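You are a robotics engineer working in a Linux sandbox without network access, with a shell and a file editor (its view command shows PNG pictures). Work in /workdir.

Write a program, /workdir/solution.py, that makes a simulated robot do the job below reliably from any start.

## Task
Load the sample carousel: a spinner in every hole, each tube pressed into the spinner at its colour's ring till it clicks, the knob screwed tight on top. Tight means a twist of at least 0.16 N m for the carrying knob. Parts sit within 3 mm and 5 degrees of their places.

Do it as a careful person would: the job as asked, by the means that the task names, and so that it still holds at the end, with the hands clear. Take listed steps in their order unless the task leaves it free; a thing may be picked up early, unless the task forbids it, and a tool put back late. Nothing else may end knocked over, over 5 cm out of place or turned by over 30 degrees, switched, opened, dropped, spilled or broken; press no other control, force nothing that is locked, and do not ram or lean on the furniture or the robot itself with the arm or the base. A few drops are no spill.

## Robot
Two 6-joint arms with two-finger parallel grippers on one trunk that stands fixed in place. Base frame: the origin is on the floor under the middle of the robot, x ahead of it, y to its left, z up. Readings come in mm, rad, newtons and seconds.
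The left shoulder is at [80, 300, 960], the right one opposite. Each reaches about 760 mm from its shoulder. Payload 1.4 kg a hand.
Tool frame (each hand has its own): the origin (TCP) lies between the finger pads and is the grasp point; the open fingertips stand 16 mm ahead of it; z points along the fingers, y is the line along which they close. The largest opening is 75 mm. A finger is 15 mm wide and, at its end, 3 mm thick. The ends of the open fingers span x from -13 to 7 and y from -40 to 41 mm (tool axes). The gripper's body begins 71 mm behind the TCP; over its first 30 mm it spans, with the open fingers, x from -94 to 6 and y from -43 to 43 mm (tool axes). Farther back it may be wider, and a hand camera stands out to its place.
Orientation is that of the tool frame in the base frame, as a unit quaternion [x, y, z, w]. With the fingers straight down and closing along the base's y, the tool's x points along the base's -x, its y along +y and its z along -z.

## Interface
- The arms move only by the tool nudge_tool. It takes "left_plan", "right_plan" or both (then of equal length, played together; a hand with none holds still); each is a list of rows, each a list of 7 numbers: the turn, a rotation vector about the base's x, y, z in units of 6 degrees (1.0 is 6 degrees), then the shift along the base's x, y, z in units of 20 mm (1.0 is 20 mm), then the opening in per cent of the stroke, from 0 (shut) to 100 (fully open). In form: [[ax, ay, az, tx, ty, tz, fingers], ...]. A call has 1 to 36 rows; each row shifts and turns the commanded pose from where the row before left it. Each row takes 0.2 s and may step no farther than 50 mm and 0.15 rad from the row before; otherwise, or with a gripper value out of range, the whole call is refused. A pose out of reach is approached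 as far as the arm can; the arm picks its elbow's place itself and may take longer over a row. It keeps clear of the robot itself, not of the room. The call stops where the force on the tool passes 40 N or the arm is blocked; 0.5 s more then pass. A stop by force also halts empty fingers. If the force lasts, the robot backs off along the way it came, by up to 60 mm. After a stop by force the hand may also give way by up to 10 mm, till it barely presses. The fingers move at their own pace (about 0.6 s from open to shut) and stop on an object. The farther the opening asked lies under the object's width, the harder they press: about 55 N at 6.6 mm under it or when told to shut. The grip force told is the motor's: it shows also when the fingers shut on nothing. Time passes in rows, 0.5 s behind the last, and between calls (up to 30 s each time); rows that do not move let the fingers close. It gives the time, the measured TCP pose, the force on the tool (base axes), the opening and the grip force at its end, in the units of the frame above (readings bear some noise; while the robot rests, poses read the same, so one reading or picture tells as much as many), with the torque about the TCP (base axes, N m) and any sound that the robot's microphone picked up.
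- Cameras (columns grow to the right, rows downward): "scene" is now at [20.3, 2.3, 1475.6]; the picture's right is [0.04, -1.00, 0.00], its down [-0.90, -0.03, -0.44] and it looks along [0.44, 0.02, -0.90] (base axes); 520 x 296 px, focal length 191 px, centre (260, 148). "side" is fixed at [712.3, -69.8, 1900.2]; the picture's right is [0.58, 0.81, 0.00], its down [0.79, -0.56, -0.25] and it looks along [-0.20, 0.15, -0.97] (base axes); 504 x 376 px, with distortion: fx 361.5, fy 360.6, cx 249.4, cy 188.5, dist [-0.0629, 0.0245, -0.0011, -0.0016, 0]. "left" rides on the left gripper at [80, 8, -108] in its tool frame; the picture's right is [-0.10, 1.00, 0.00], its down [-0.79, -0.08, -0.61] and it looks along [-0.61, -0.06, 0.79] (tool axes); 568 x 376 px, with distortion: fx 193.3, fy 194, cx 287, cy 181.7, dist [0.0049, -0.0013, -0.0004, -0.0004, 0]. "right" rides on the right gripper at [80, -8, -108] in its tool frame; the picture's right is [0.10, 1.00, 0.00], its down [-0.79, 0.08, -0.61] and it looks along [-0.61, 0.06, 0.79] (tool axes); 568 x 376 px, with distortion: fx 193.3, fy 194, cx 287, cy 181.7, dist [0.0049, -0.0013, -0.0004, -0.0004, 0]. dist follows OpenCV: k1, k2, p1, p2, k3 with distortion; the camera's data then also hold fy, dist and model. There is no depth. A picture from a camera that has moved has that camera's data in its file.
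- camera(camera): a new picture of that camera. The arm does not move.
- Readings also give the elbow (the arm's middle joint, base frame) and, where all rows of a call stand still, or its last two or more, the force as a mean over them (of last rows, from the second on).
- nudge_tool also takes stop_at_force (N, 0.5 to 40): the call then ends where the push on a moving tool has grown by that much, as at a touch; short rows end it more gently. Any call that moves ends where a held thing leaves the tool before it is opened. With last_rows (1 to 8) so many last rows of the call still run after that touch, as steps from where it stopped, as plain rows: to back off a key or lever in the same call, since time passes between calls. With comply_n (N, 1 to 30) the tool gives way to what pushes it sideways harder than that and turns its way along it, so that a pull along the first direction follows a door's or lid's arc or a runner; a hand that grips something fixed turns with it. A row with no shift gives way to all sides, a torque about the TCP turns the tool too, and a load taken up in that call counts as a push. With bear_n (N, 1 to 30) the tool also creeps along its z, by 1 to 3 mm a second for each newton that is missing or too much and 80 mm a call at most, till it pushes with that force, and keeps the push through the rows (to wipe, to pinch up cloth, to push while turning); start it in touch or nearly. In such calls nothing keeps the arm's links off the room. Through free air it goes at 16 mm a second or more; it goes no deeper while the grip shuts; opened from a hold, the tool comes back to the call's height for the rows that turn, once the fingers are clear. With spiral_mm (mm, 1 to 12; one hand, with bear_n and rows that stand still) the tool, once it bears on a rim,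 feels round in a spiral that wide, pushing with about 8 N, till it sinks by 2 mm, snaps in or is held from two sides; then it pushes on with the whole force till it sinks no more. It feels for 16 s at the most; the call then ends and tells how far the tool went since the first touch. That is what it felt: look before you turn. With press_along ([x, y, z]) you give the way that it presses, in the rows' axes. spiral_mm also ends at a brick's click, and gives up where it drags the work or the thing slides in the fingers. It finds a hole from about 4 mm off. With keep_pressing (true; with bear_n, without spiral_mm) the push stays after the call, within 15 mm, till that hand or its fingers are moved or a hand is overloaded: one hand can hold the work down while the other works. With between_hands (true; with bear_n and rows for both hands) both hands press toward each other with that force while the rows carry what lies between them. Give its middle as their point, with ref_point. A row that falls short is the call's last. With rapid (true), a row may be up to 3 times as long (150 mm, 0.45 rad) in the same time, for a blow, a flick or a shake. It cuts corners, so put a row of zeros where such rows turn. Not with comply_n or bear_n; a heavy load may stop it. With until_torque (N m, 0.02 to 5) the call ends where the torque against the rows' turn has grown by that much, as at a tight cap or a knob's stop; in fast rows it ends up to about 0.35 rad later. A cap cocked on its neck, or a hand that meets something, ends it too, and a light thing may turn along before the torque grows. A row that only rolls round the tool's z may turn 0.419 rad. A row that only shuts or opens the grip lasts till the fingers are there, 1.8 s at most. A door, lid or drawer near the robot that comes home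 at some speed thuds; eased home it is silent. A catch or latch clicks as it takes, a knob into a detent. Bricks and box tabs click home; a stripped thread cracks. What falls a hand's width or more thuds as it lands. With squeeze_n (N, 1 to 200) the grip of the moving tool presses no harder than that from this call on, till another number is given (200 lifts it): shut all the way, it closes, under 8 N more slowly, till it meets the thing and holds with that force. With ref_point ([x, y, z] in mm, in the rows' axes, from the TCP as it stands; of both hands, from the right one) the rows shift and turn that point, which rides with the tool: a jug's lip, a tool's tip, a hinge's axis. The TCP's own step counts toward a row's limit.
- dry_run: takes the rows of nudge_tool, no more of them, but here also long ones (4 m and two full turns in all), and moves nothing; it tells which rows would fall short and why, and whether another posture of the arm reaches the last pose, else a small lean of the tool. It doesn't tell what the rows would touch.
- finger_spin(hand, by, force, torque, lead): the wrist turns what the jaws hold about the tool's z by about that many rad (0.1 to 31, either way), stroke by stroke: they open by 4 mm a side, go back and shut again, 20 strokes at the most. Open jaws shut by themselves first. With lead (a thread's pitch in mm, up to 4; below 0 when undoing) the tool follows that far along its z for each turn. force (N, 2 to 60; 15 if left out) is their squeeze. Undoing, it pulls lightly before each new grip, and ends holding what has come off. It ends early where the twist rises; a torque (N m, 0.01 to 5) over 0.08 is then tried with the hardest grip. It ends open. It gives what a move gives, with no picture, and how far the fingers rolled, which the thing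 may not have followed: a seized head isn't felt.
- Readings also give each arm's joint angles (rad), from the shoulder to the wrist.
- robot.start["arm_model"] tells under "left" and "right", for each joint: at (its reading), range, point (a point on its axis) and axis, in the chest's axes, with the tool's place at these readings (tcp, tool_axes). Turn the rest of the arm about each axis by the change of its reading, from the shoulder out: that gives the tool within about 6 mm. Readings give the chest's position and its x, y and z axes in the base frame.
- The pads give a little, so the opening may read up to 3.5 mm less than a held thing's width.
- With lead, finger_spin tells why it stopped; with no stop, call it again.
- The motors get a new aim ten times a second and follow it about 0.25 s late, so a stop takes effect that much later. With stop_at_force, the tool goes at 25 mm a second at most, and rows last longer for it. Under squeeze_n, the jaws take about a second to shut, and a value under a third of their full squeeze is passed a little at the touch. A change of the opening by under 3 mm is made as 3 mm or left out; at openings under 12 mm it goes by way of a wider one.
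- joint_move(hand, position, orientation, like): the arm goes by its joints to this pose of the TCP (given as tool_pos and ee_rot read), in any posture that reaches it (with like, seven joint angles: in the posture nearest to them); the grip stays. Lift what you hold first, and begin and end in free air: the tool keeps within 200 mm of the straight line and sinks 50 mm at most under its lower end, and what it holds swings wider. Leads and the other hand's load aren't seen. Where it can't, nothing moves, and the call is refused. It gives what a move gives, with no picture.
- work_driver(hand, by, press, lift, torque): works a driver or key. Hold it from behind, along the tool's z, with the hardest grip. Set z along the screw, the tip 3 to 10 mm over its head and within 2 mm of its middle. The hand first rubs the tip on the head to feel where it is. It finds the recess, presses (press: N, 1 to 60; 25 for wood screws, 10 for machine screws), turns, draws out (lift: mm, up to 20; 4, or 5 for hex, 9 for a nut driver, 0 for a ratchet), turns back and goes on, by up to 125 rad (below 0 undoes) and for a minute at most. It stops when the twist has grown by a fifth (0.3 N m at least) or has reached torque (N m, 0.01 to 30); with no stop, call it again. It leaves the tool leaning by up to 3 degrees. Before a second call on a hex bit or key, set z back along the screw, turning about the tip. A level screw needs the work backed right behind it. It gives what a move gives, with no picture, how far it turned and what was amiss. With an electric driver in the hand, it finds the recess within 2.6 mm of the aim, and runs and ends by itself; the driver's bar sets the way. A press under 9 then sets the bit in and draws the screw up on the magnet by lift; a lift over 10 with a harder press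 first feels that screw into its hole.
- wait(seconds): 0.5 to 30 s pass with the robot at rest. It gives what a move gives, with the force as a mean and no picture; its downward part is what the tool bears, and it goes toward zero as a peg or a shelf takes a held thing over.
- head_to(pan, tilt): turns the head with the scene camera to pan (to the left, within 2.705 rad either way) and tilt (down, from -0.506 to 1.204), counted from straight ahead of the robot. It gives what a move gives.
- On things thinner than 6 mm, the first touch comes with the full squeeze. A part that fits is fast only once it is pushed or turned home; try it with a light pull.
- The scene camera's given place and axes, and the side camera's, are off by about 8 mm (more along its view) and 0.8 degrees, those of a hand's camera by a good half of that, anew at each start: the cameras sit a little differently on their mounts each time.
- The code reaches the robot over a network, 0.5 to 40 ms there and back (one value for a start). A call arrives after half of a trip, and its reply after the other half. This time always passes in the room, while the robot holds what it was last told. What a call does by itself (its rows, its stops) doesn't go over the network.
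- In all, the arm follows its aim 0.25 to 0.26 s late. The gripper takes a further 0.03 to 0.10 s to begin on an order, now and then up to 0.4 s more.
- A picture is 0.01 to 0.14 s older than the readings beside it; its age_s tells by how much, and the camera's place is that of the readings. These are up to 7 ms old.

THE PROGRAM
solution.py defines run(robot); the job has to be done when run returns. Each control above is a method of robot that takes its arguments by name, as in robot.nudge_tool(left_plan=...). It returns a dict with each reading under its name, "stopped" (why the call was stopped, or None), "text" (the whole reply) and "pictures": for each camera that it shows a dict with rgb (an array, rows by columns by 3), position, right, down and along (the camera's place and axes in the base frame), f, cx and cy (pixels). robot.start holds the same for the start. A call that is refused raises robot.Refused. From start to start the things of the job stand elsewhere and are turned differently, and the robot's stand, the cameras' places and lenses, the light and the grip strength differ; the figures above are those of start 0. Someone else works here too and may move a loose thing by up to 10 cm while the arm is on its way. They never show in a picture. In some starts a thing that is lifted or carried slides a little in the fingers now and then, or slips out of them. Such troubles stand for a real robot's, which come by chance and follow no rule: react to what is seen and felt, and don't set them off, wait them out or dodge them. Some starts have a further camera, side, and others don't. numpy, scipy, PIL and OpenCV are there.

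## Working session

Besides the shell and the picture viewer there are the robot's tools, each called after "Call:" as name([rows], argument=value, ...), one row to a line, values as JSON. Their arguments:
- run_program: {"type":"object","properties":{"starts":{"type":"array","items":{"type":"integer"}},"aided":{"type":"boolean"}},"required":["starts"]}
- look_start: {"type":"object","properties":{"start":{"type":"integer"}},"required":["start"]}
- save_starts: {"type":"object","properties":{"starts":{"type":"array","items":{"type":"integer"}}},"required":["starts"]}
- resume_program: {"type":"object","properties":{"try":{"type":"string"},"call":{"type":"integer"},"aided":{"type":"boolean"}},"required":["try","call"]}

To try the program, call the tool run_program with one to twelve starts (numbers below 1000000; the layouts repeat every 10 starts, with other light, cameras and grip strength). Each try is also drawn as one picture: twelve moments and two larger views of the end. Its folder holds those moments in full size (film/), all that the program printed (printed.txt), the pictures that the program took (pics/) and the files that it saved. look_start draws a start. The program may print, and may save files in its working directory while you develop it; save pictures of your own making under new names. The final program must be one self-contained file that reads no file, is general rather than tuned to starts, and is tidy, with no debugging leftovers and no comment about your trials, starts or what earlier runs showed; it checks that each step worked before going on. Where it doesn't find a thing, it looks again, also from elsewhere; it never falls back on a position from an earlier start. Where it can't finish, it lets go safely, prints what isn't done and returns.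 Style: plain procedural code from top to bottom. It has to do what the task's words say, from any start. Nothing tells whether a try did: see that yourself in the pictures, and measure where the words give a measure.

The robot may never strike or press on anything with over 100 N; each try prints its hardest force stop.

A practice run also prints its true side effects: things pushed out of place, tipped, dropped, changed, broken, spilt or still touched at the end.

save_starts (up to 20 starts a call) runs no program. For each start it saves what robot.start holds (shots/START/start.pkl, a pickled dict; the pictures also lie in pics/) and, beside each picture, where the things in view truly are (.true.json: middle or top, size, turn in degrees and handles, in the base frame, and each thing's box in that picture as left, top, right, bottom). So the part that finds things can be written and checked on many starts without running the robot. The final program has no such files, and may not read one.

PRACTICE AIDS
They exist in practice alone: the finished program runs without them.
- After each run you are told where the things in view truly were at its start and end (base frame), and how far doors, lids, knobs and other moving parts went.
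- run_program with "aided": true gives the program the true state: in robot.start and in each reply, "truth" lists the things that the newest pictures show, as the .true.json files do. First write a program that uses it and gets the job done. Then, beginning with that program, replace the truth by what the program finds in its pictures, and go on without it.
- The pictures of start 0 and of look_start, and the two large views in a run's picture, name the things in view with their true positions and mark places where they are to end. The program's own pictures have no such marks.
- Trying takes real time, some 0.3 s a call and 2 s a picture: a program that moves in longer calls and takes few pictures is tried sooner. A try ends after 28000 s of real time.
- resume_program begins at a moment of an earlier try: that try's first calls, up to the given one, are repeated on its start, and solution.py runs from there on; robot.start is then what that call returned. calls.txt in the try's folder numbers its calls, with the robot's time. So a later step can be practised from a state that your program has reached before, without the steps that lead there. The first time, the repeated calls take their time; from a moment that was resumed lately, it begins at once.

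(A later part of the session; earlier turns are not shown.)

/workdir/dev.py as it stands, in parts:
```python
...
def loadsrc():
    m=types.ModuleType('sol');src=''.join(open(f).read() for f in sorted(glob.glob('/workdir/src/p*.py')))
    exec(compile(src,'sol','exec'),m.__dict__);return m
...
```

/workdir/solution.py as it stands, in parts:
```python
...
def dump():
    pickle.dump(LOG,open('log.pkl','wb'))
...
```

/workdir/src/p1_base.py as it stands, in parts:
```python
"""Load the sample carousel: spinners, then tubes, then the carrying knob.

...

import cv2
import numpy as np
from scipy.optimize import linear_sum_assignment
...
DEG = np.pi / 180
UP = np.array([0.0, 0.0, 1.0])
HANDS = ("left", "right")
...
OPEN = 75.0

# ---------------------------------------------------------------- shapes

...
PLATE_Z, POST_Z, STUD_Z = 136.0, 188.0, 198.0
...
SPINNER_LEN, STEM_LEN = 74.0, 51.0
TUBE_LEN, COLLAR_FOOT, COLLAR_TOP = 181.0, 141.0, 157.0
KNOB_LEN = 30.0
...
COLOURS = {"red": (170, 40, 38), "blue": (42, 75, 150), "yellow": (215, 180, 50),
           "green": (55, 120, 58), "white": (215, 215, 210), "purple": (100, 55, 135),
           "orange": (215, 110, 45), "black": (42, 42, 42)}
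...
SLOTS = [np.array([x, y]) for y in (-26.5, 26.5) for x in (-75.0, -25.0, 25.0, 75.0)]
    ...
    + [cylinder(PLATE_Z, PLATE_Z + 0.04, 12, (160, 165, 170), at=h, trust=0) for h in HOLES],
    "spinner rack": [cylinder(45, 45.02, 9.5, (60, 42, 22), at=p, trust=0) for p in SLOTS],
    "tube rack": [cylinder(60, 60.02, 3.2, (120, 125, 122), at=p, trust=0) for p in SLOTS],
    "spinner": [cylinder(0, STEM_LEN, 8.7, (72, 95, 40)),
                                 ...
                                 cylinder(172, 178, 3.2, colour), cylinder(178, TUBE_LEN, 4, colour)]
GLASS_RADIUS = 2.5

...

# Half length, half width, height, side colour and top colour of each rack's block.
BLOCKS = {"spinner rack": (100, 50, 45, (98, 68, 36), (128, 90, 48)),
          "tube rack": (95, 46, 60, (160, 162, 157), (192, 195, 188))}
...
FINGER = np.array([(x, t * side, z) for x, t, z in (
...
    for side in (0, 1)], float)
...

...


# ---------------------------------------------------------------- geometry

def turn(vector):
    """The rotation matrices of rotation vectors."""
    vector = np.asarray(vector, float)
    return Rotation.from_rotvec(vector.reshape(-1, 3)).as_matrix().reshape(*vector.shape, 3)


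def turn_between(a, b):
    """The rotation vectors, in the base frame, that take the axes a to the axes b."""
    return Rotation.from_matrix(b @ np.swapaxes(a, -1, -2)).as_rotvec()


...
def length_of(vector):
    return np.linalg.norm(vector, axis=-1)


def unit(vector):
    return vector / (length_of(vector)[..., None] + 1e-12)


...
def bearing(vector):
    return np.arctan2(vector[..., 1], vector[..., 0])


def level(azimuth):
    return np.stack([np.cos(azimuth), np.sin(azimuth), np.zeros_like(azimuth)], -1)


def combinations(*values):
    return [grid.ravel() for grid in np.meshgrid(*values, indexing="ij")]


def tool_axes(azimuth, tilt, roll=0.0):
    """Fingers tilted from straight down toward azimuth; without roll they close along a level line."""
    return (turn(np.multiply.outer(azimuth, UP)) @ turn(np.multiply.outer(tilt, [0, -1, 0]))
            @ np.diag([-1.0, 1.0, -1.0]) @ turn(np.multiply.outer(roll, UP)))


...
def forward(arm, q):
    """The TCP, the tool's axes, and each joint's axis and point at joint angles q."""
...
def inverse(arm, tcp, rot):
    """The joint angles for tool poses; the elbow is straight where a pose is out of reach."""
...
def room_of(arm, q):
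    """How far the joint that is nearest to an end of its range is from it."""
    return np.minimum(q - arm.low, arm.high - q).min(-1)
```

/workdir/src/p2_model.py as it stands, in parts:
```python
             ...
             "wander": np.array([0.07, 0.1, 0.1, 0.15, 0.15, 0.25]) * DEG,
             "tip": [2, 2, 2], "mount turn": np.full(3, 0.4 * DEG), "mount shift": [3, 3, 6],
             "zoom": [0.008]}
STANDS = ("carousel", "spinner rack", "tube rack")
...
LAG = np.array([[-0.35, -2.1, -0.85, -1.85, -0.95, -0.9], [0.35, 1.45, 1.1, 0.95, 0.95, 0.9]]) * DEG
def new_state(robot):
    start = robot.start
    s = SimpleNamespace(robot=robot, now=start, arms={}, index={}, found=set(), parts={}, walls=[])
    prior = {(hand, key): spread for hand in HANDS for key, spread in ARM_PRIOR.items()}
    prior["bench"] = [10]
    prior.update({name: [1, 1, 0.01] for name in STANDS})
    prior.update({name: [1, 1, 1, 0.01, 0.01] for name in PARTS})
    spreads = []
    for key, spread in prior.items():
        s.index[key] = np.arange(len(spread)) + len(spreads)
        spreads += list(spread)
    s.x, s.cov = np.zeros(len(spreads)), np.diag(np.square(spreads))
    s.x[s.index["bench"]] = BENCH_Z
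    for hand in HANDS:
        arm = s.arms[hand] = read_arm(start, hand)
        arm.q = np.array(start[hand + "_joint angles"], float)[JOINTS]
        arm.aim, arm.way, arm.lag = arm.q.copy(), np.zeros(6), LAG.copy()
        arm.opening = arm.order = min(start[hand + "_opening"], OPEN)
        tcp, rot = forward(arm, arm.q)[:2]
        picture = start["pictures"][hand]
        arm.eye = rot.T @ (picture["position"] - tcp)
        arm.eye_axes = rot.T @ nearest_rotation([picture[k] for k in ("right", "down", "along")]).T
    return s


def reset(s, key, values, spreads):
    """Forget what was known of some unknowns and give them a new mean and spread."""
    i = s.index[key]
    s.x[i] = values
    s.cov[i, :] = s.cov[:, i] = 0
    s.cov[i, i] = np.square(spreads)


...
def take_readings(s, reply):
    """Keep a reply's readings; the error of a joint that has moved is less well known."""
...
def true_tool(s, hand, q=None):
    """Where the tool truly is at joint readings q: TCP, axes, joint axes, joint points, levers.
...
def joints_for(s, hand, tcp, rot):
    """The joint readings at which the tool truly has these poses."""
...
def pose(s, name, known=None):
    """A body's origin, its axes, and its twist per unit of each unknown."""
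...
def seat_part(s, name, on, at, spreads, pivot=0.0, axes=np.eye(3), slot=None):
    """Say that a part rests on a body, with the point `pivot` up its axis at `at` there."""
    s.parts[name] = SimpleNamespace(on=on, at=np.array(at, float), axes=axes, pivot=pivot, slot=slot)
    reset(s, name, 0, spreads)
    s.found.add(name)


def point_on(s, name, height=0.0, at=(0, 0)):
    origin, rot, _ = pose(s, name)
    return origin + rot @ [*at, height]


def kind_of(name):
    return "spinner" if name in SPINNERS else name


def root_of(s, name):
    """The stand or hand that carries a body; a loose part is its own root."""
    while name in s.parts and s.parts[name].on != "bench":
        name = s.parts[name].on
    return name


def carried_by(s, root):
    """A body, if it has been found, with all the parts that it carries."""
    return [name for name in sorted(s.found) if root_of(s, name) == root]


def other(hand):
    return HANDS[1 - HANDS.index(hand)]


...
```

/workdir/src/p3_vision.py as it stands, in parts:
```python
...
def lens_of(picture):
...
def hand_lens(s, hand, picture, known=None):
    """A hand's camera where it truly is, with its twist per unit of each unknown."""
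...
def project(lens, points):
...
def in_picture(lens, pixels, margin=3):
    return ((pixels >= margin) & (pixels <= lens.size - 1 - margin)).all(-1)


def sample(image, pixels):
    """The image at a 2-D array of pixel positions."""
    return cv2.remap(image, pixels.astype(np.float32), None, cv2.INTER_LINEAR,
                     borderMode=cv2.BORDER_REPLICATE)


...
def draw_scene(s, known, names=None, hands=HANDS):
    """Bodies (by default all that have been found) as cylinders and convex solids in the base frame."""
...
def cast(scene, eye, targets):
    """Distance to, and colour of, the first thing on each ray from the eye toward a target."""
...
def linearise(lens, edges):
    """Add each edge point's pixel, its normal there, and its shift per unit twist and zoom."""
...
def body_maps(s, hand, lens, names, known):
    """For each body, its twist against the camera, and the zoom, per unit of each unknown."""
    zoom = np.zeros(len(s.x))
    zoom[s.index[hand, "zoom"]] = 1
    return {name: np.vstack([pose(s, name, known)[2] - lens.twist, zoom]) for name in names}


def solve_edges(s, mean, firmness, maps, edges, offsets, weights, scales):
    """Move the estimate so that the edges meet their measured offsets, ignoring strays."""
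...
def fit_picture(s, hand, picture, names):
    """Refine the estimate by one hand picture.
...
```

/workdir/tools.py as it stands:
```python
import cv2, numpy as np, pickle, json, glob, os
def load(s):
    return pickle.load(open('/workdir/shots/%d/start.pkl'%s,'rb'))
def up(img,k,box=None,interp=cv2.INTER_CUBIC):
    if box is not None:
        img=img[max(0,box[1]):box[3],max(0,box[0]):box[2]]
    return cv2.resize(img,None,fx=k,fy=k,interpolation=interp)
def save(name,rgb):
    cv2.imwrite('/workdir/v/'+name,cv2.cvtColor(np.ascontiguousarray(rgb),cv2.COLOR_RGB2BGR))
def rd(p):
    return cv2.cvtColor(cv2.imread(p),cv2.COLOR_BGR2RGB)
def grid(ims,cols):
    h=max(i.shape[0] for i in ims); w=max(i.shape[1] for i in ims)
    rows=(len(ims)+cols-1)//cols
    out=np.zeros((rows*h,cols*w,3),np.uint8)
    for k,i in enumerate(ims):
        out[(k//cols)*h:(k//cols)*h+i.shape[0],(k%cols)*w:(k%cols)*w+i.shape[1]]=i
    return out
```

```bash
cd /workdir; python - <<'E'
p=open('src/p1_base.py').read()
i=p.index('FINGER_OUTLINE = ');j=p.index('# ------',i)
p=p[:i]+'''# The edges of a finger that its hand's camera sees: two ends and the side that is open.
FINGER_OUTLINE = [((-5.6, -0.07, 14.24), (-41, 1.58, -26), (0, -1, 0)),
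                  ((7, 2.71, 14.24), (7, 6.31, -6), (0, 1, 0)),
                  ((7, 6.88, -11), (7, 21.39, -46), (0, 1, 0)),
                  ((-5.6, -0.07, 14.24), (7, 0, 14.24), (0, 0, 1))]

# Balls (x, y, z, radius, in the tool frame) that fill a finger and the rest of the hand.
FINGER_BALLS = np.array([
    (5, 1.5, 13.5, 2), (4.5, 2, 6, 2.5), (4, 3, -2, 3), (3.5, 3.5, -10, 3.5), (2, 5, -19, 5),
    (0, 7.5, -30, 7), (-2, 10, -42, 10), (-3, 11, -58, 12), (-4, 1.5, 13.5, 2), (-12, 2.5, 3, 3.5),
    (-23, 4, -10, 5), (-18, 6, -24, 6), (-37, 7, -26, 8), (-24, 10, -44, 11), (-54, 10, -42, 11),
    (-79, 11, -56, 13)])
BODY_BALLS = np.array(
    [(x, y, -78, 22) for x in (-15, -44, -72) for y in (-24, 24)]
    + [(x, y, -74, 14) for x in (-6, -81) for y in (-34, 0, 34)]
    + [(-44, 0, -110, 34), (-44, 0, -140, 36), (-44, 0, -170, 42)]
    + [(x, 0, -119, 7) for x in (0, 20, 40, 58)], float)
CAMERA_BALL = np.array([88.0, 8.0, -119.0, 21.0])


'''+p[j:]
p=p.replace("(7, 2, 16), (-3, 2, 16), (7, 19, -46), (7, 21, -62), (-90, 19, -48), (-90, 21, -62))","(7, 2.7, 14.5), (-6, 2.7, 14.5), (7, 21, -46), (7, 23, -62), (-90, 21, -52), (-90, 23, -62))")
open('src/p1_base.py','w').write(p)
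p=open('src/p2_model.py').read()
p=p.replace('"mount turn": np.full(3, 0.5 * DEG), "mount shift": [4, 4, 5],','"mount turn": np.full(3, 0.4 * DEG), "mount shift": [3, 3, 6],').replace('"zoom": [0.015]','"zoom": [0.008]')
open('src/p2_model.py','w').write(p)
E
cat > src/p4_motion.py <<'E'


# ---------------------------------------------------------------- keeping clear

class Setback(Exception):
    """A step did not work as planned."""


def hand_balls(s, hand, opening, loaded):
    """Balls in the tool frame that fill a hand and, if loaded, the part that it holds."""
    finger = FINGER_BALLS + [0, opening / 2, 0, 0]
    balls = [finger, finger * [1, -1, 1, 1], BODY_BALLS,
             [CAMERA_BALL * [1, np.sign(s.arms[hand].eye[1]), 1, 1]]]
    tcp, rot = true_tool(s, hand)[:2]
    for name in carried_by(s, hand) if loaded else []:
        origin, axes, _ = pose(s, name)
        for low, high, radius in CYLINDERS_FOR_CLEARANCE[kind_of(name)]:
            for height in np.arange(low + min(radius, 5), high, 12):
                balls.append([[*(origin + height * axes[:, 2] - tcp) @ rot, radius]])
    return np.vstack(balls)


def arm_balls(s, hand, q, balls):
    """The centres and radii of the balls that fill a whole arm, at each row of joint angles."""
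    tcp, rot, _, points, _ = true_tool(s, hand, np.atleast_2d(q))
    share = np.linspace(0, 1, 6)[:, None]
    elbow, wrist = points[:, 2:3], points[:, 3:4]
    centres = [tcp[:, None] + balls[:, :3] @ rot.swapaxes(1, 2), elbow + share * (wrist - elbow),
               elbow + share[1:3] * (points[:, 1:2] - elbow)]
    return np.concatenate(centres, 1), np.concatenate([balls[:, 3], [48, 42, 36, 36, 36, 40, 42, 42]])


def obstacles(s, hand, ignore=(), with_other=True):
    """What an arm has to keep clear of, as padded cylinders, boxes and half spaces."""
    known = {}
    rows = [[0, 0, 900, *UP, 650, 55, 0]]
    boxes = [(np.array([20.0, 0.0, 890.0]), np.eye(3), np.array([115.0, 410.0, 28.0]))]
    walls = [[*UP, -pose(s, "bench")[0][2]]] + s.walls
    for name in sorted(s.found - set(ignore)):
        origin, rot, _ = pose(s, name, known)
        if name in BLOCKS:
            half = np.array(BLOCKS[name][:3]) * [1, 1, 0.5]
            boxes.append((origin + half * UP, rot, half))
        elif root_of(s, name) not in HANDS:
            rows += [[*origin + low * rot[:, 2], *rot[:, 2], high - low, radius, 0]
                     for low, high, radius in CYLINDERS_FOR_CLEARANCE[kind_of(name)]]
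    if with_other:
        arm = s.arms[other(hand)]
        centres, radii = arm_balls(s, other(hand), arm.q, hand_balls(s, other(hand), arm.opening, True))
        rows += [[*centre, *UP, 0, 0, radius + 8] for centre, radius in zip(centres[0], radii)]
    return SimpleNamespace(cylinders=np.array(rows, np.float32), boxes=boxes, walls=np.array(walls))


def outside(excess):
    """The signed distance to a solid, from how far a point lies beyond it along each of its axes."""
    return (np.sqrt(sum(np.maximum(e, 0) ** 2 for e in excess))
            + np.minimum(np.max(excess, axis=0), 0))


def clearance(s, hand, q, balls, things):
    """The least gap between the arm and the obstacles at each row of joint angles, up to 40."""
    centres, radii = arm_balls(s, hand, q, balls)
    gaps = np.minimum((centres @ things.walls[:, :3].T + things.walls[:, 3]).min(2) - radii, 40)
    for middle, rot, half in things.boxes:
        excess = np.abs((centres - middle) @ rot) - half
        gaps = np.minimum(gaps, outside(np.moveaxis(excess, 2, 0)) - radii)
    low, high = centres.min((0, 1)) - 90, centres.max((0, 1)) + 90
    centres = centres.astype(np.float32)
    for row in things.cylinders:
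        axis, (length, radius, pad) = row[3:6], row[6:]
        middle, extent = row[:3] + axis * length / 2, np.abs(axis) * length / 2 + radius + pad
        if (middle + extent > low).all() and (middle - extent < high).all():
            off = centres - middle
            along = off @ axis
            across = np.sqrt(np.maximum(np.einsum("nki,nki->nk", off, off) - along ** 2, 0))
            gaps = np.minimum(gaps, outside([across - radius, np.abs(along) - length / 2]) - pad - radii)
    return gaps.min(1)


def effort(a, b):
    """About how far the hand and the arm travel between two postures, in mm."""
    return length_of((b - a) * [550, 500, 400, 240, 200, 130])


def between(a, b, step):
    return np.linspace(a, b, int(effort(a, b) / step) + 2)[1:]


def route(s, hand, goal):
    """Postures that lead to the goal through free air, by a raised or drawn-in way if need be."""
    arm, things = s.arms[hand], obstacles(s, hand)
    balls = hand_balls(s, hand, max(arm.opening, arm.order), True)
    ends = np.array([arm.q, goal])
    end_gaps = clearance(s, hand, ends, balls, things)
    tcps, rots = true_tool(s, hand, ends)[:2]
    rise, back, tilt = combinations([0, 30, 60, 100, 150, 220], [0, 50, 120, 200], [0, 0.3])
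    stops = []
    for end, tcp, rot in zip(ends, tcps, rots):
        outward = unit((tcp - arm.points[0]) * [1, 1, 0])
        q = joints_for(s, hand, tcp + np.outer(rise, UP) - np.outer(back, outward),
                       turn(np.outer(tilt, np.cross(outward, UP))) @ rot)[1:]
        q = q[room_of(arm, q) > 0.05]
        stops.append([end, *q[clearance(s, hand, q, balls, things) > 15]] if len(q) else [end])
    ways = sorted(([ends[0], a, b, goal] for a in stops[0] for b in stops[1]),
                  key=lambda way: sum(effort(a, b) for a, b in zip(way, way[1:])))
    shortfalls = {}

    def shortfall(a, b):
        key = a.tobytes() + b.tobytes()
        if key not in shortfalls:
            q = between(a, b, 14)
            away = length_of(true_tool(s, hand, q)[0][:, None] - tcps)
            needed = np.minimum((end_gaps - 2 + 0.25 * np.maximum(away - 15, 0)).min(1), 25)
            shortfalls[key] = (needed - clearance(s, hand, q, balls, things)).max()
        return shortfalls[key]

    for allowed in (0, 8):
        for way in ways[:400]:
            if all(shortfall(way[k], way[k + 1]) <= allowed for k in (0, 2, 1)):
                return np.vstack([between(a, b, 36) for a, b in zip(way, way[1:]) if effort(a, b) > 0.1]
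                                 or [goal[None]])
    raise Setback(f"no free way for the {hand} arm")


# ---------------------------------------------------------------- moving

def send(s, hand, aims, orders=None, **options):
    """Play joint commands, with an opening for each, as the rows of as few calls as possible."""
    arm = s.arms[hand]
    orders = [arm.order] * len(aims) if orders is None else orders
    path, openings = [arm.aim], []
    for aim, order in zip(aims, orders):
        tcp, rot = forward(arm, np.array([path[-1], aim]))[:2]
        count = int(max(length_of(tcp[1] - tcp[0]) / 45, length_of(turn_between(*rot)) / 0.135)) + 1
        path += list(np.linspace(path[-1], aim, count + 1)[1:])
        openings += [np.clip(order / OPEN * 100, 0, 100)] * count
    tcp, rot = forward(arm, np.array(path))[:2]
    rows = np.column_stack([turn_between(rot[:-1], rot[1:]) / (6 * DEG), np.diff(tcp, axis=0) / 20,
                            openings]).round(6)
    arm.aim, arm.order = path[-1], orders[-1]
    heard = ""
    for part in np.array_split(rows, -(-len(rows) // 36)):
        reply = s.robot.nudge_tool(**{hand + "_plan": part.tolist()}, **options)
        take_readings(s, reply)
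        heard += reply["text"]
        if reply["stopped"]:
            arm.aim = arm.q + arm.lag.mean(0)
            raise Setback(f"the {hand} arm stopped: {reply['stopped']}")
    return heard


def commands_along(arm, path):
    """Commands that lead the joints along a path, each running ahead of its joint by the friction."""
    aims, lag, at, way = [], arm.aim - arm.q, arm.q, np.zeros(6, int)
    for q in path:
        way = np.where(np.abs(q - at) > 0.04 * DEG, np.sign(q - at), way).astype(int)
        lag = np.where(way != 0, arm.lag[(way + 1) // 2, range(6)], lag)
        at = np.where(np.abs(q - at) > 0.04 * DEG, q, at)
        aims.append(at + lag)
    return np.array(aims), way


def follow(s, hand, path, free=True, **options):
    """Move along a path of postures; a move through free air also measures the friction anew."""
    arm, start = s.arms[hand], s.arms[hand].q
    aims, way = commands_along(arm, path)
    taken_up = start + 0.85 * (aims[0] - path[0]) + 0.15 * (arm.aim - start)
    rest = aims[-1] - np.where(way != 0, way * np.diff(arm.lag, axis=0)[0] * 0.4, 0)
    heard = send(s, hand, [taken_up, *aims, *[aims[-1]] * 3, rest], **options)
    if free:
        side = (way + 1) // 2, range(6)
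        change = np.clip(aims[-1] - arm.q - arm.lag[side], -1.0 * DEG, 1.0 * DEG)
        arm.lag[side] += 0.6 * change * (way != 0)
        arm.lag[1] = np.maximum(arm.lag[1], arm.lag[0] + 0.5 * np.diff(LAG, axis=0)[0])
    note("follow", hand, "n", len(path), "move", (path[-1] - start) / DEG, "miss", (arm.q - path[-1]) / DEG,  #DEV
         "mm", forward(arm, arm.q)[0] - forward(arm, path[-1])[0])  #DEV
    return heard


def line(s, hand, tcp, rot, step):
    """The postures along a straight line from where the tool truly is to a pose."""
    here, axes = true_tool(s, hand)[:2]
    rotation = turn_between(axes, rot)
    count = int(max(length_of(tcp - here), 200 * length_of(rotation)) / step) + 1
    share = np.linspace(0, 1, count + 1)[1:, None]
    path = joints_for(s, hand, here + share * (tcp - here), turn(share * rotation) @ axes)
    if room_of(s.arms[hand], path).min() < -0.05:
        raise Setback(f"a pose is out of the {hand} arm's reach")
    return path


def glide(s, hand, tcp, rot=None, step=12, **options):
    return follow(s, hand, line(s, hand, tcp, true_tool(s, hand)[1] if rot is None else rot, step), **options)


def travel(s, hand, goal):
    follow(s, hand, route(s, hand, goal))


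def set_fingers(s, hand, opening, squeeze=None):
    arm = s.arms[hand]
    options = {} if squeeze is None else {"squeeze_n": squeeze}
    if squeeze is not None or abs(arm.order - opening) > 1 or abs(arm.opening - opening) > 3:
        return send(s, hand, [arm.aim] * 4, [opening] * 4, **options)
    return ""
E
cat >> src/p1_base.py <<'E'
E
python - <<'E'
p=open('/workdir/src/p1_base.py').read()
p=p.replace('''GLASS_RADIUS = 2.5
''','''GLASS_RADIUS = 2.5

# Lower end, upper end and radius of the cylinders that enclose each body.
CYLINDERS_FOR_CLEARANCE = {
    "carousel": [(0, 7, 101), (0, POST_Z, 26), (POST_Z, STUD_Z, 4), (PLATE_Z - 12, PLATE_Z, 104)],
    "spinner": [(0, STEM_LEN, 8.7), (STEM_LEN, SPINNER_LEN, 12.5)],
    "knob": [(0, 15, 11), (15, KNOB_LEN, 18)],
    **{name + " tube": [(0, TUBE_LEN, 4), (COLLAR_FOOT, COLLAR_TOP, 6)] for name in COLOURS}}
''')
open('/workdir/src/p1_base.py','w').write(p)
p=open('/workdir/src/p2_model.py').read()
p=p.replace("found=set(), parts={})","found=set(), parts={}, walls=[])")
open('/workdir/src/p2_model.py','w').write(p)
E
cat > src/p5_search.py <<'E'


# ---------------------------------------------------------------- searching a picture

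CELL = 4.0
# The height of the plane in which a body is sought, its radius, and the turns that are tried.
SOUGHT = {"carousel": (PLATE_Z, 104, np.arange(0, 360, 9) * DEG),
          "spinner rack": (55, 112, np.arange(0, 180, 9) * DEG),
          "tube rack": (60, 106, np.arange(0, 180, 9) * DEG),
          "knob": (22, 24, [0.0])}


def put(s, name, xy, yaw, spread=(12, 12, 0.1)):
    """Say that a stand, or a part, stands on the bench."""
    if name in STANDS:
        reset(s, name, [*xy, yaw], spread)
        s.found.add(name)
    else:
        seat_part(s, name, "bench", [*xy, 0], [*spread[:2], 0.2, 0.004, 0.004])


def plane_grid(centre, half):
    steps = np.arange(-int(half / CELL), int(half / CELL) + 1) * CELL
    return centre + np.stack([*np.meshgrid(steps, steps), np.zeros((len(steps),) * 2)], -1)


def likeness(s, lens, image, name, centre, reach, yaws):
    """The places within reach of a centre that look most like a body: score, x, y and turn."""
    height, radius, _ = SOUGHT[kind_of(name)]
    trial = copy_of(s)
    centre = np.array([*centre[:2], pose(s, "bench")[0][2] + height])
    patch, area = plane_grid(centre, radius + 24), plane_grid(centre, radius + 24 + reach)
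    pixels = project(lens, area)
    blur = max(0.6 * length_of(centre - lens.at) / lens.focal[0] / CELL, 0.7)
    view = cv2.GaussianBlur(sample(image, pixels), (0, 0), 0.7)
    margin = len(patch) // 2
    inside = in_picture(lens, pixels)[margin:-margin, margin:-margin]
    scores = []
    for yaw in yaws:
        put(trial, name, centre[:2], yaw)
        depth, colour = cast(draw_scene(trial, {}, carried_by(trial, name), ()), lens.at, patch.reshape(-1, 3))
        drawn = cv2.GaussianBlur(colour.reshape(patch.shape).astype(np.float32), (0, 0), blur)
        mask = cv2.dilate(np.isfinite(depth).reshape(patch.shape[:2]).astype(np.float32),
                          cv2.getStructuringElement(cv2.MORPH_ELLIPSE, (9, 9)))
        scores.append(correlation(view, drawn, mask) * inside)
    best, which = np.max(scores, 0), np.argmax(scores, 0)
    peaks = np.argwhere((best == cv2.dilate(best, np.ones((11, 11)))) & (best > 0))
    return sorted(((best[i, j], *area[i + margin, j + margin, :2], yaws[which[i, j]]) for i, j in peaks),
                  reverse=True)


def correlation(view, drawn, mask):
    """How well a masked drawing agrees with each place in a view, in brightness and in hue."""
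    def features(rgb):
        grey = rgb.mean(2, keepdims=True)
        return np.concatenate([np.sqrt(grey / 255), 1.2 * (rgb - grey) / (grey + 40)], 2).astype(np.float32)

    def summed(values, weights):
        return cv2.matchTemplate(values, weights, cv2.TM_CCORR)

    view, drawn, mask = features(view), features(drawn), mask / mask.sum()
    mean = (drawn * mask[..., None]).sum((0, 1))
    means = np.stack([summed(view[..., c], mask) for c in range(4)], -1)
    spread = summed((view ** 2).sum(2), mask) - (means ** 2).sum(2)
    own = (mask[..., None] * (drawn - mean) ** 2).sum()
    agreed = summed(view, mask[..., None] * (drawn - mean)) / np.sqrt((np.maximum(spread, 0) + 0.05 * own) * own)
    return agreed - length_of(means[..., 1:] - mean[1:])


def search(s, lens, picture, name, centre, reach):
    """The likeliest places of a body in a picture, best first: score, x, y and turn."""
    image, yaws = picture["rgb"].astype(np.float32), SOUGHT[kind_of(name)][2]
    places = []
    for _, x, y, yaw in likeness(s, lens, image, name, centre, reach, yaws)[:4]:
        finer = yaw + np.arange(-3, 4) * 3 * DEG if len(yaws) > 1 else yaws
        places += likeness(s, lens, image, name, [x, y], 20, finer)[:1]
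    return sorted(places, reverse=True)
E
cat >> src/p2_model.py <<'E'


def copy_of(s):
    """A copy of the state whose estimate can be changed freely."""
    return SimpleNamespace(**{**vars(s), "x": s.x.copy(), "cov": s.cov.copy(),
                              "found": set(s.found), "parts": dict(s.parts)})
E
cat > t4.py <<'E'
from dev import *
M=loadsrc()
TR={0:((583,21),(503,269),(439,-207)),1:((629,33),(544,279),(470,-234)),2:((611,26),(446,291),(493,-218)),3:((571,79),(461,318),(491,-178)),4:((616,48),(509,321),(488,-251)),5:((605,30),(444,296),(398,-184)),6:((628,22),(482,320),(519,-218)),7:((589,31),(461,300),(473,-250)),8:((584,59),(485,288),(433,-212)),9:((364,433),(200,642),(455,180))}
for k in range(20):
    if k==5: continue
    st=load(k);s=M.new_state(types.SimpleNamespace(start=st));p=st['pictures']['scene'];lens=M.lens_of(p)
    for i,n in enumerate(M.SPINNERS): M.seat_part(s,n,'spinner rack',[*M.SLOTS[i],6],[.3,.3,.1,.005,.005])
    t=time.time();out=[];c=540*M.level(np.array(st['head pan, tilt'][0]))
    for i,n in enumerate(M.STANDS+('knob',)):
        r=M.search(s,lens,p,n,c,500 if n!='knob' else 300)
        if n=='carousel': c=np.array(r[0][1:3])
        tr=TR[k%10][i] if i<3 else (0,0)
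        out.append('%.2f(%4.0f %4.0f %3.0f) %.2f'%(r[0][0],r[0][1]-tr[0],r[0][2]-tr[1],np.degrees(r[0][3]),r[1][0]))
    print(k,' | '.join(out),'%.1fs'%(time.time()-t))
E
python t4.py
```

```text
0 0.76(  29   -1 156) 0.30 | 0.72(  25    3 108) 0.34 | 0.44(  25   11 108) 0.36 | 0.84( 440   92   0) 0.55 3.9s
1 0.76(  -2    2 159) 0.30 | 0.61(   3    4  99) 0.46 | 0.36( 121  277  72) 0.23 | 0.87( 439   95   0) 0.58 3.8s
2 0.76(   1   -1 159) 0.26 | 0.79(   2    2 111) 0.22 | 0.44(  -1   11  72) 0.37 | 0.81( 448   -7   0) 0.57 3.7s
3 0.77(  -5    2 153) 0.19 | 0.68(  -7    3  51) 0.36 | 0.49(   3  -13  84) 0.31 | 0.81( 394  125   0) 0.51 3.6s
4 0.74(   3   13 156) 0.22 | 0.80(   2   12 111) 0.26 | 0.39(  47   44 162) 0.36 | 0.79( 463   -7   0) 0.53 3.8s
6 0.73(  10  -10 162) 0.28 | 0.66(   8  -12 111) 0.26 | 0.40(  83  230  78) 0.39 | 0.81( 474  -20   0) 0.57 3.9s
7 0.74(  -6    1 159) 0.30 | 0.69( -10    4  84) 0.20 | 0.42(-226  674  87) 0.42 | 0.85( 379  -40   0) 0.59 3.4s
8 0.79( -15  -10 156) 0.33 | 0.66(  -8   -7  99) 0.38 | 0.43( -24   13 120) 0.35 | 0.85( 417   25   0) 0.62 3.1s
9 0.28( 236  147 177) 0.23 | 0.81(  -8   10 123) 0.29 | 0.49(  17   -8 117) 0.35 | 0.55( 400  428   0) 0.53 3.1s
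10 0.75(  -7    6 156) 0.24 | 0.74(  -7    6 105) 0.32 | 0.41(   1   10 105) 0.36 | 0.82( 408   99   0) 0.55 3.4s
11 0.76(   6  -14 159) 0.26 | 0.64(   7  -16  99) 0.44 | 0.37(  -3  -15  81) 0.34 | 0.82( 447   79   0) 0.53 4.0s
12 0.79(  13   10 159) 0.24 | 0.77(   6   17 111) 0.26 | 0.41(   7   38  96) 0.19 | 0.80( 456   -0   0) 0.45 4.0s
13 0.77(  10    5 153) 0.25 | 0.66(  12    2  51) 0.35 | 0.53(  14   -2  84) 0.20 | 0.85( 413  128   0) 0.63 4.1s
14 0.80(   7   -1 153) 0.29 | 0.84(   6    6 111) 0.29 | 0.37(   7   46  81) 0.37 | 0.84( 463  -21   0) 0.51 3.4s
15 0.81(  14   10 162) 0.30 | 0.75(   7   12  84) 0.09 | 0.51(  17    0  93) 0.24 | 0.89( 375   40   0) 0.54 3.2s
16 0.78(  14   20 162) 0.28 | 0.66(   8   26 111) 0.28 | 0.36(  19   32  84) 0.32 | 0.86( 474   10   0) 0.55 4.0s
17 0.75(  -0    1 159) 0.27 | 0.71(  -0    8  81) 0.19 | 0.42(   8   30 153) 0.38 | 0.85( 385  -36   0) 0.52 4.4s
18 0.74(  -0   13 159) 0.28 | 0.73(  -1   16 102) 0.44 | 0.42(  -9   28 123) 0.40 | 0.81( 428   44   0) 0.56 4.1s
19 0.27( 521  -34 324) 0.25 | 0.04( 165 -603 138) 0.03 | 0.59(  30   -1 111) 0.36 | 0.55( 677  319   0) 0.42 4.5s
```

```bash
cd /workdir; cat > src/p6_look.py <<'E'


# ---------------------------------------------------------------- looking

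def photograph(s, camera):
    picture = s.robot.camera(camera=camera)["pictures"][camera]
    snapshot(s, camera)  #DEV
    return picture


def look(s, hand, fingers=False, picture=None):
    """Refine the estimate by a hand's picture; tells for each body how much of it was seen."""
    picture = picture or photograph(s, hand)
    result = fit_picture(s, hand, picture, sorted(s.found) + [hand] * fingers)
    note("look", hand, brief(result))  #DEV
    return result


def shown(result, names):
    """The share of the bodies' expected edges that a fit found, and how many it expected."""
    shares, counts = np.array([result.get(name, (0, 0)) for name in names], float).T
    return shares @ counts / max(counts.sum(), 1), counts.sum()


def viewpoint(s, hand, sights, distances, dips, earlier=(), busy=None):
    """A free posture from which a hand's camera sees some points, from another side than earlier.

    busy lists postures of the other arm that have to stay free as well.
    """
    arm, target = s.arms[hand], sights.mean(0)
    azimuth, distance, dip, aside, lower = combinations(
        np.arange(-180, 180, 12) * DEG, distances, dips, [-0.45, 0, 0.45], [0, 0.2])
    eyes = target - distance[:, None] * (np.cos(dip)[:, None] * level(azimuth) - np.outer(np.sin(dip), UP))
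    rot = tool_axes(azimuth + aside, 70 * DEG - dip + lower)
    q = inverse(arm, eyes - rot @ arm.eye, rot)
    room = room_of(arm, q)
    cost = (3 * np.log(distance) + effort(arm.q, q) / 1500 + 0.7 * np.abs(aside) + lower
            + 3 * np.maximum(0.4 - room, 0) + sum(3 * np.cos(azimuth - e) ** 2 for e in earlier))
    order = np.argsort(cost)
    order = order[room[order] > 0.15][:900]
    balls, things = hand_balls(s, hand, OPEN, True), obstacles(s, hand, postures=busy)
    scene, best = draw_scene(s, {}, hands=[other(hand)]), (np.inf, None)
    for batch in np.array_split(order, len(order) // 60 + 1):
        if not len(batch) or cost[batch[0]] > best[0]:
            break
        for k in batch[clearance(s, hand, q[batch], balls, things) > 28]:
            hidden = np.mean(cast(scene, eyes[k], sights)[0] < length_of(sights - eyes[k]) - 6)
            best = min(best, (cost[k] + 6 * hidden, k))
    if best[1] is None:
        raise Setback(f"no place for the {hand} camera")
    k = best[1]
    return joints_for(s, hand, eyes[k] - rot[k] @ arm.eye, rot[k]), azimuth[k]


def adopt(s, hand, picture, name, place):
    """Move the estimate so that a body lies where a search of a hand's picture found it."""
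    height, radius, yaws = SOUGHT[kind_of(name)]
    origin, rot, _ = pose(s, name)
    period = len(yaws) * 9 * DEG
    yaw = bearing(rot[:, 0]) + (place[3] - bearing(rot[:, 0]) + period / 2) % period - period / 2
    marks = np.repeat(level(np.arange(4) * np.pi / 2) * radius * (len(yaws) > 1) + height * UP, 2, 0)
    seen = project(hand_lens(s, hand, picture), [*place[1:3], origin[2]] + marks @ turn(yaw * UP).T)
    mean, firmness = s.x.copy(), np.linalg.inv(s.cov)
    for _ in range(3):
        known = {}
        lens = hand_lens(s, hand, picture, known)
        origin, rot, _ = pose(s, name, known)
        edges = SimpleNamespace(points=origin + marks @ rot.T, across=np.tile(lens.axes.T[:2], (4, 1)),
                                tangents=np.tile(lens.axes.T[1::-1], (4, 1)),
                                owners=np.array([name] * 8), guess=np.zeros(8))
        linearise(lens, edges)
        offsets = ((seen - edges.pixels) * edges.normals).sum(1)
        information, _ = solve_edges(s, mean, firmness, body_maps(s, hand, lens, [name], known), edges,
                                     offsets, np.full(8, 0.1), [1e4])
    s.cov = np.linalg.inv(information)


def recognise(s, hand, picture, name, reach):
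    """Search a hand's picture for a body near its estimate, and keep the find if its edges fit."""
    for place in search(s, hand_lens(s, hand, picture), picture, name, point_on(s, name), reach)[:3]:
        trial = copy_of(s)
        adopt(trial, hand, picture, name, place)
        share, count = shown(fit_picture(trial, hand, picture, carried_by(s, name)), carried_by(s, name))
        note("recognise", hand, name, np.array(place), "share %.2f of %d" % (share, count))  #DEV
        if place[0] > 0.3 and share > 0.5 and count > 20:
            s.x, s.cov = trial.x, trial.cov
            return True
    return False


def top_points(s, name):
    height, radius, _ = SOUGHT[kind_of(name)]
    origin, rot, _ = pose(s, name)
    ring = level(np.arange(8) * np.pi / 4) * radius * [0.8, 0.8 if name == "carousel" else 0.4, 0]
    return origin + (ring + (height + 8) * UP) @ rot.T


def inspect(s, hand, name, earlier, reach):
    """Look at a body from above with a hand's camera, from a side that is not among the earlier ones."""
    goal, azimuth = viewpoint(s, hand, top_points(s, name), [250, 300, 370, 450, 550],
                              np.array([35, 45, 55]) * DEG, earlier)
    earlier.append(azimuth)
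    travel(s, hand, goal)
    return recognise(s, hand, photograph(s, hand), name, reach)


def nearer_hand(s, point):
    return min(HANDS, key=lambda hand: length_of(point - s.arms[hand].points[1]))


def fold(s, hand, swing=0.0):
    """Draw an arm in beside the trunk, turned outward by swing."""
    travel(s, hand, np.array([-swing, -0.7, 2.15, 1.05, np.pi / 2, 0]))


def turn_head(s, point):
    off = point - s.robot.start["pictures"]["scene"]["position"]
    tilt = min(np.arctan2(-off[2], length_of(off[:2])), 1.2)
    take_readings(s, s.robot.head_to(pan=float(bearing(off)), tilt=float(tilt)))
E
python - <<'E'
p=open('/workdir/src/p4_motion.py').read()
p=p.replace('''def obstacles(s, hand, ignore=(), with_other=True):
    """What an arm has to keep clear of, as padded cylinders, boxes and half spaces."""''','''def obstacles(s, hand, ignore=(), postures=None):
    """What an arm has to keep clear of, as padded cylinders, boxes and half spaces.

    The other arm counts where it is, or else in each of the given postures.
    """''')
p=p.replace('''    if with_other:
        arm = s.arms[other(hand)]
        centres, radii = arm_balls(s, other(hand), arm.q, hand_balls(s, other(hand), arm.opening, True))
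        rows += [[*centre, *UP, 0, 0, radius + 8] for centre, radius in zip(centres[0], radii)]
''','''    arm = s.arms[other(hand)]
    for q in [arm.q] if postures is None else postures:
        centres, radii = arm_balls(s, other(hand), q, hand_balls(s, other(hand), arm.opening, True))
        rows += [[*centre, *UP, 0, 0, radius + 8] for centre, radius in zip(centres[0], radii)]
''')
open('/workdir/src/p4_motion.py','w').write(p)
E
cat > src/devhooks.py <<'E'


import pickle as _pickle, time as _time, os as _os, traceback as _tb
np.set_printoptions(precision=2, suppress=True, linewidth=250)
_T0 = _time.time()
_CALLS = [0]
_LOG = [None]
def note(*words):
    if _LOG[0] is not None:
        print("[%d %.0fs]" % (_CALLS[0], _time.time() - _T0), *[("%.2f" % w if isinstance(w, float) else w) for w in words], file=_LOG[0], flush=True)
    elif _os.environ.get("NOTE"):
        print(*[("%.2f" % w if isinstance(w, float) else w) for w in words])
def brief(result):
    return " ".join("%s:%.2f/%d" % (str(k).replace(" tube", "T").replace("spinner ", "S"), *v) for k, v in result.items() if v[1] >= 8)
def snapshot(s, tag):
    if _LOG[0] is None:
        return
    d = {k: v for k, v in vars(s).items() if k not in ("robot", "shown")}
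    d["now"] = {k: v for k, v in s.now.items() if k != "pictures"}
    _os.makedirs("snap", exist_ok=True)
    _pickle.dump(d, open("snap/%04d_%s.pkl" % (_CALLS[0], tag), "wb"))
class Logged:
    def __init__(self, robot):
        self.r = robot
        self.start, self.Refused = robot.start, robot.Refused
        _LOG[0] = open("log.txt", "w")
        self.f = open("calls.pkl", "wb")
    def __getattr__(self, name):
        def call(**kw):
            o = getattr(self.r, name)(**kw)
            _CALLS[0] += 1
            _pickle.dump((_CALLS[0], name, kw, {k: v for k, v in o.items() if k != "pictures"}), self.f); self.f.flush()
            known = ("clock", "left", "right", "chest", "head pan")
            extra = [l for l in o.get("text", "").split("\n") if l.strip() and not l.startswith(known)]
            if name != "camera" and (extra or o.get("stopped")):
                note("TEXT", name, o.get("stopped"), extra)
            return o
        return call
E
cat > build.py <<'E'
"""build.py final | build.py <devscript.py>"""
import sys,glob
src=''.join(open(f).read() for f in sorted(glob.glob('/workdir/src/p*.py')))
if sys.argv[1]=='final':
    src=''.join(l for l in src.splitlines(True) if not l.rstrip().endswith('#DEV'))
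else:
    src+=open('/workdir/src/devhooks.py').read()
    if sys.argv[1]!='dev': src+='\n\n'+open(sys.argv[1]).read()
src=src.replace('import cv2\n','import cv2\n',1)
compile(src,'solution.py','exec')
open('/workdir/solution.py','w').write(src);print(len(src.splitlines()),'lines')
E
python - <<'E'
p=open('/workdir/dev.py').read()
p=p.replace("glob.glob('/workdir/src/p*.py')))","glob.glob('/workdir/src/p*.py')))+open('/workdir/src/devhooks.py').read()")
p+='''
def rundir(n,start=None):
    return sorted(glob.glob('/workdir/runs/%03d_start%s'%(n,'*' if start is None else start)))[0]
def getpic(d,call,cam):
    f=glob.glob(d+'/pics/%03d_%s.json'%(call,cam))[0]
    j=json.load(open(f));j['rgb']=rd(f[:-4]+'png');return j
def snaps(d): return [(int(os.path.basename(f)[:4]),os.path.basename(f)[5:-4]) for f in sorted(glob.glob(d+'/snap/*.pkl'))]
def getsnap(d,call):
    f=sorted(glob.glob(d+'/snap/%04d_*.pkl'%call))[0];s=types.SimpleNamespace(**pickle.load(open(f,'rb')));s.robot=None
    cam=os.path.basename(f)[5:-4]
    return s,cam,(getpic(d,call,cam) if cam in('left','right','scene') else None)
def getcalls(d):
    out=[];f=open(d+'/calls.pkl','rb')
    while True:
        try: out.append(pickle.load(f))
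        except EOFError: return out
'''
open('/workdir/dev.py','w').write(p)
E
cat > x1.py <<'E'
def run(robot):
    s = new_state(Logged(robot))
    for hand in HANDS:
        arm = s.arms[hand]
        follow(s, hand, between(arm.q, arm.q - [0, 0.4, 0, 0, 0, 0], 25))
    for k, n in enumerate(SPINNERS):
        seat_part(s, n, "spinner rack", [*SLOTS[k], RACK_FLOOR], [.4, .4, .1, .008, .008])
    s.found.clear()
    ahead = 540 * level(np.array(s.now["head pan, tilt"][0])) + BENCH_Z * UP
    turn_head(s, ahead)
    best = {}
    for swing in (0, 0.9, -0.7):
        for hand in HANDS:
            fold(s, hand, swing)
        p = photograph(s, "scene")
        for hand in HANDS:
            look(s, hand, True)
        t = copy_of(s); t.found |= set(SPINNERS)
        for n in STANDS + ("knob",):
            r = search(t, lens_of(p), p, n, ahead, 500)
            note(n, np.array(r[:2]).ravel())
            best[n] = max(best.get(n, (0,)), r[0])
    s.found |= set(SPINNERS)
    for n, r in best.items():
        put(s, n, r[1:3], r[3])
    for n in STANDS + ("knob",):
        hands = HANDS if n == "carousel" else [nearer_hand(s, point_on(s, n))]
        for hand in hands:
            earlier = []
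            for k in range(2):
                try:
                    inspect(s, hand, n, earlier, 80)
                except Setback as e:
                    note("SETBACK", e)
            fold(s, hand)
        print(n, point_on(s, n))
E
python build.py x1.py; cat shots/0/pics/000_left.json | head -c 600
```

```text
1191 lines
{"position": [317.9, 309.6, 988.0], "right": [0.1163, 0.9932, -0.0007], "down": [0.7734, -0.0901, 0.6274], "along": [0.6231, -0.0736, -0.7787], "f": 193.3, "cx": 287.0, "cy": 181.7, "fy": 194.0, "dist": [0.0049, -0.0013, -0.0004, -0.0004, 0], "model": "radial", "age_s": 0.047}
```

Call:
run_program(starts=[0,9])

```text
start 0: the program ran to its end; ended at 131 s after 43 calls; force stops 0; side effects: none; picture: runs/007_start0/film.png
truly, at the start (base frame, mm): sample carousel middle [583.0, 21.0, 839.0], turned -91.0 degrees; carousel spinner middle [498.0, 190.0, 783.0], turned 16.0 degrees; carousel spinner middle [484.0, 238.0, 783.0], turned 41.0 degrees; carousel spinner middle [470.0, 286.0, 783.0], turned 66.0 degrees; carousel spinner middle [457.0, 334.0, 783.0], turned 91.0 degrees; carousel spinner middle [549.0, 204.0, 783.0], turned 116.0 degrees; carousel spinner middle [536.0, 252.0, 783.0], turned 141.0 degrees; carousel spinner middle [522.0, 300.0, 783.0], turned 166.0 degrees; carousel spinner middle [509.0, 349.0, 783.0], turned -169.0 degrees; red-capped tube middle [479.0, -233.0, 836.0], turned 17.0 degrees; blue-capped tube middle [414.0, -200.0, 836.0], turned 17.0 degrees; yellow-capped tube middle [451.0, -137.0, 836.0], turned 17.0 degrees; green-capped tube middle [441.0, -296.0, 836.0], turned 17.0 degrees; white-capped tube middle [400.0, -153.0, 836.0], turned 17.0 degrees; purple-capped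 tube middle [464.0, -185.0, 836.0], turned 17.0 degrees; orange-capped tube middle [427.0, -248.0, 836.0], turned 17.0 degrees
truly, at the end (base frame, mm): sample carousel middle [583.0, 21.0, 839.0], turned -91.0 degrees; carousel spinner middle [498.0, 190.0, 783.0], turned 16.0 degrees; carousel spinner middle [484.0, 238.0, 783.0], turned 41.0 degrees; carousel spinner middle [470.0, 286.0, 783.0], turned 66.0 degrees; carousel spinner middle [457.0, 334.0, 783.0], turned 91.0 degrees; carousel spinner middle [549.0, 204.0, 783.0], turned 116.0 degrees; carousel spinner middle [536.0, 252.0, 783.0], turned 141.0 degrees; carousel spinner middle [522.0, 300.0, 783.0], turned 166.0 degrees; carousel spinner middle [509.0, 349.0, 783.0], turned -169.0 degrees; red-capped tube middle [479.0, -233.0, 836.0], turned 17.0 degrees; blue-capped tube middle [414.0, -200.0, 836.0], turned 17.0 degrees; yellow-capped tube middle [452.0, -137.0, 836.0], turned 15.0 degrees; green-capped tube middle [441.0, -296.0, 836.0], turned 17.0 degrees; white-capped tube middle [400.0, -152.0, 836.0], turned 17.0 degrees; purple-capped tube middle [464.0, -185.0, 836.0], turned 17.0 degrees; orange-capped tube middle [427.0, -248.0, 836.0], turned 17.0 degrees
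carousel [583.4   21.9  736.58]
spinner rack [502.1  267.87 735.15]
tube rack [ 447.01 -217.33  733.91]
knob [416.49  90.53 735.29]

start 9: the program ran to its end; ended at 115 s after 39 calls; force stops 0; side effects: none; picture: runs/007_start9/film.png
truly, at the start (base frame, mm): sample carousel middle [364.0, 433.0, 839.0], turned -48.0 degrees; carousel spinner middle [216.0, 563.0, 783.0], turned 31.0 degrees; carousel spinner middle [190.0, 606.0, 783.0], turned 56.0 degrees; carousel spinner middle [164.0, 649.0, 783.0], turned 81.0 degrees; carousel spinner middle [138.0, 692.0, 783.0], turned 106.0 degrees; carousel spinner middle [262.0, 591.0, 783.0], turned 131.0 degrees; carousel spinner middle [236.0, 634.0, 783.0], turned 156.0 degrees; carousel spinner middle [211.0, 677.0, 783.0], turned -179.0 degrees; carousel spinner middle [185.0, 720.0, 783.0], turned -154.0 degrees; red-capped tube middle [496.0, 159.0, 836.0], turned 22.0 degrees; blue-capped tube middle [429.0, 184.0, 836.0], turned 22.0 degrees; yellow-capped tube middle [460.0, 251.0, 836.0], turned 22.0 degrees; green-capped tube middle [465.0, 92.0, 836.0], turned 22.0 degrees; white-capped tube middle [410.0, 231.0, 836.0], turned 22.0 degrees; purple-capped tube middle [477.0, 205.0, 836.0], turned 22.0 degrees; orange-capped tube middle [446.0, 138.0, 836.0], turned 22.0 degrees
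truly, at the end (base frame, mm): sample carousel middle [364.0, 433.0, 839.0], turned -48.0 degrees; carousel spinner middle [216.0, 563.0, 783.0], turned 31.0 degrees; carousel spinner middle [190.0, 606.0, 783.0], turned 56.0 degrees; carousel spinner middle [164.0, 649.0, 783.0], turned 81.0 degrees; carousel spinner middle [138.0, 692.0, 783.0], turned 106.0 degrees; carousel spinner middle [262.0, 591.0, 783.0], turned 131.0 degrees; carousel spinner middle [236.0, 634.0, 783.0], turned 156.0 degrees; carousel spinner middle [211.0, 677.0, 783.0], turned -179.0 degrees; carousel spinner middle [185.0, 720.0, 783.0], turned -154.0 degrees; red-capped tube middle [476.0, 145.0, 836.0], turned 43.0 degrees; blue-capped tube middle [403.0, 148.0, 836.0], turned 43.0 degrees; yellow-capped tube middle [408.0, 221.0, 836.0], turned 43.0 degrees; green-capped tube middle [473.0, 74.0, 836.0], turned 43.0 degrees; white-capped tube middle [368.0, 184.0, 836.0], turned 66.0 degrees; purple-capped tube middle [442.0, 182.0, 836.0], turned 43.0 degrees; orange-capped tube middle [439.0, 109.0, 836.0], turned 47.0 degrees
carousel [362.57 433.91 738.97]
spinner rack [201.14 638.1  737.82]
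tube rack [460.78 167.27 738.58]
knob [261.94 283.42 739.55]
```

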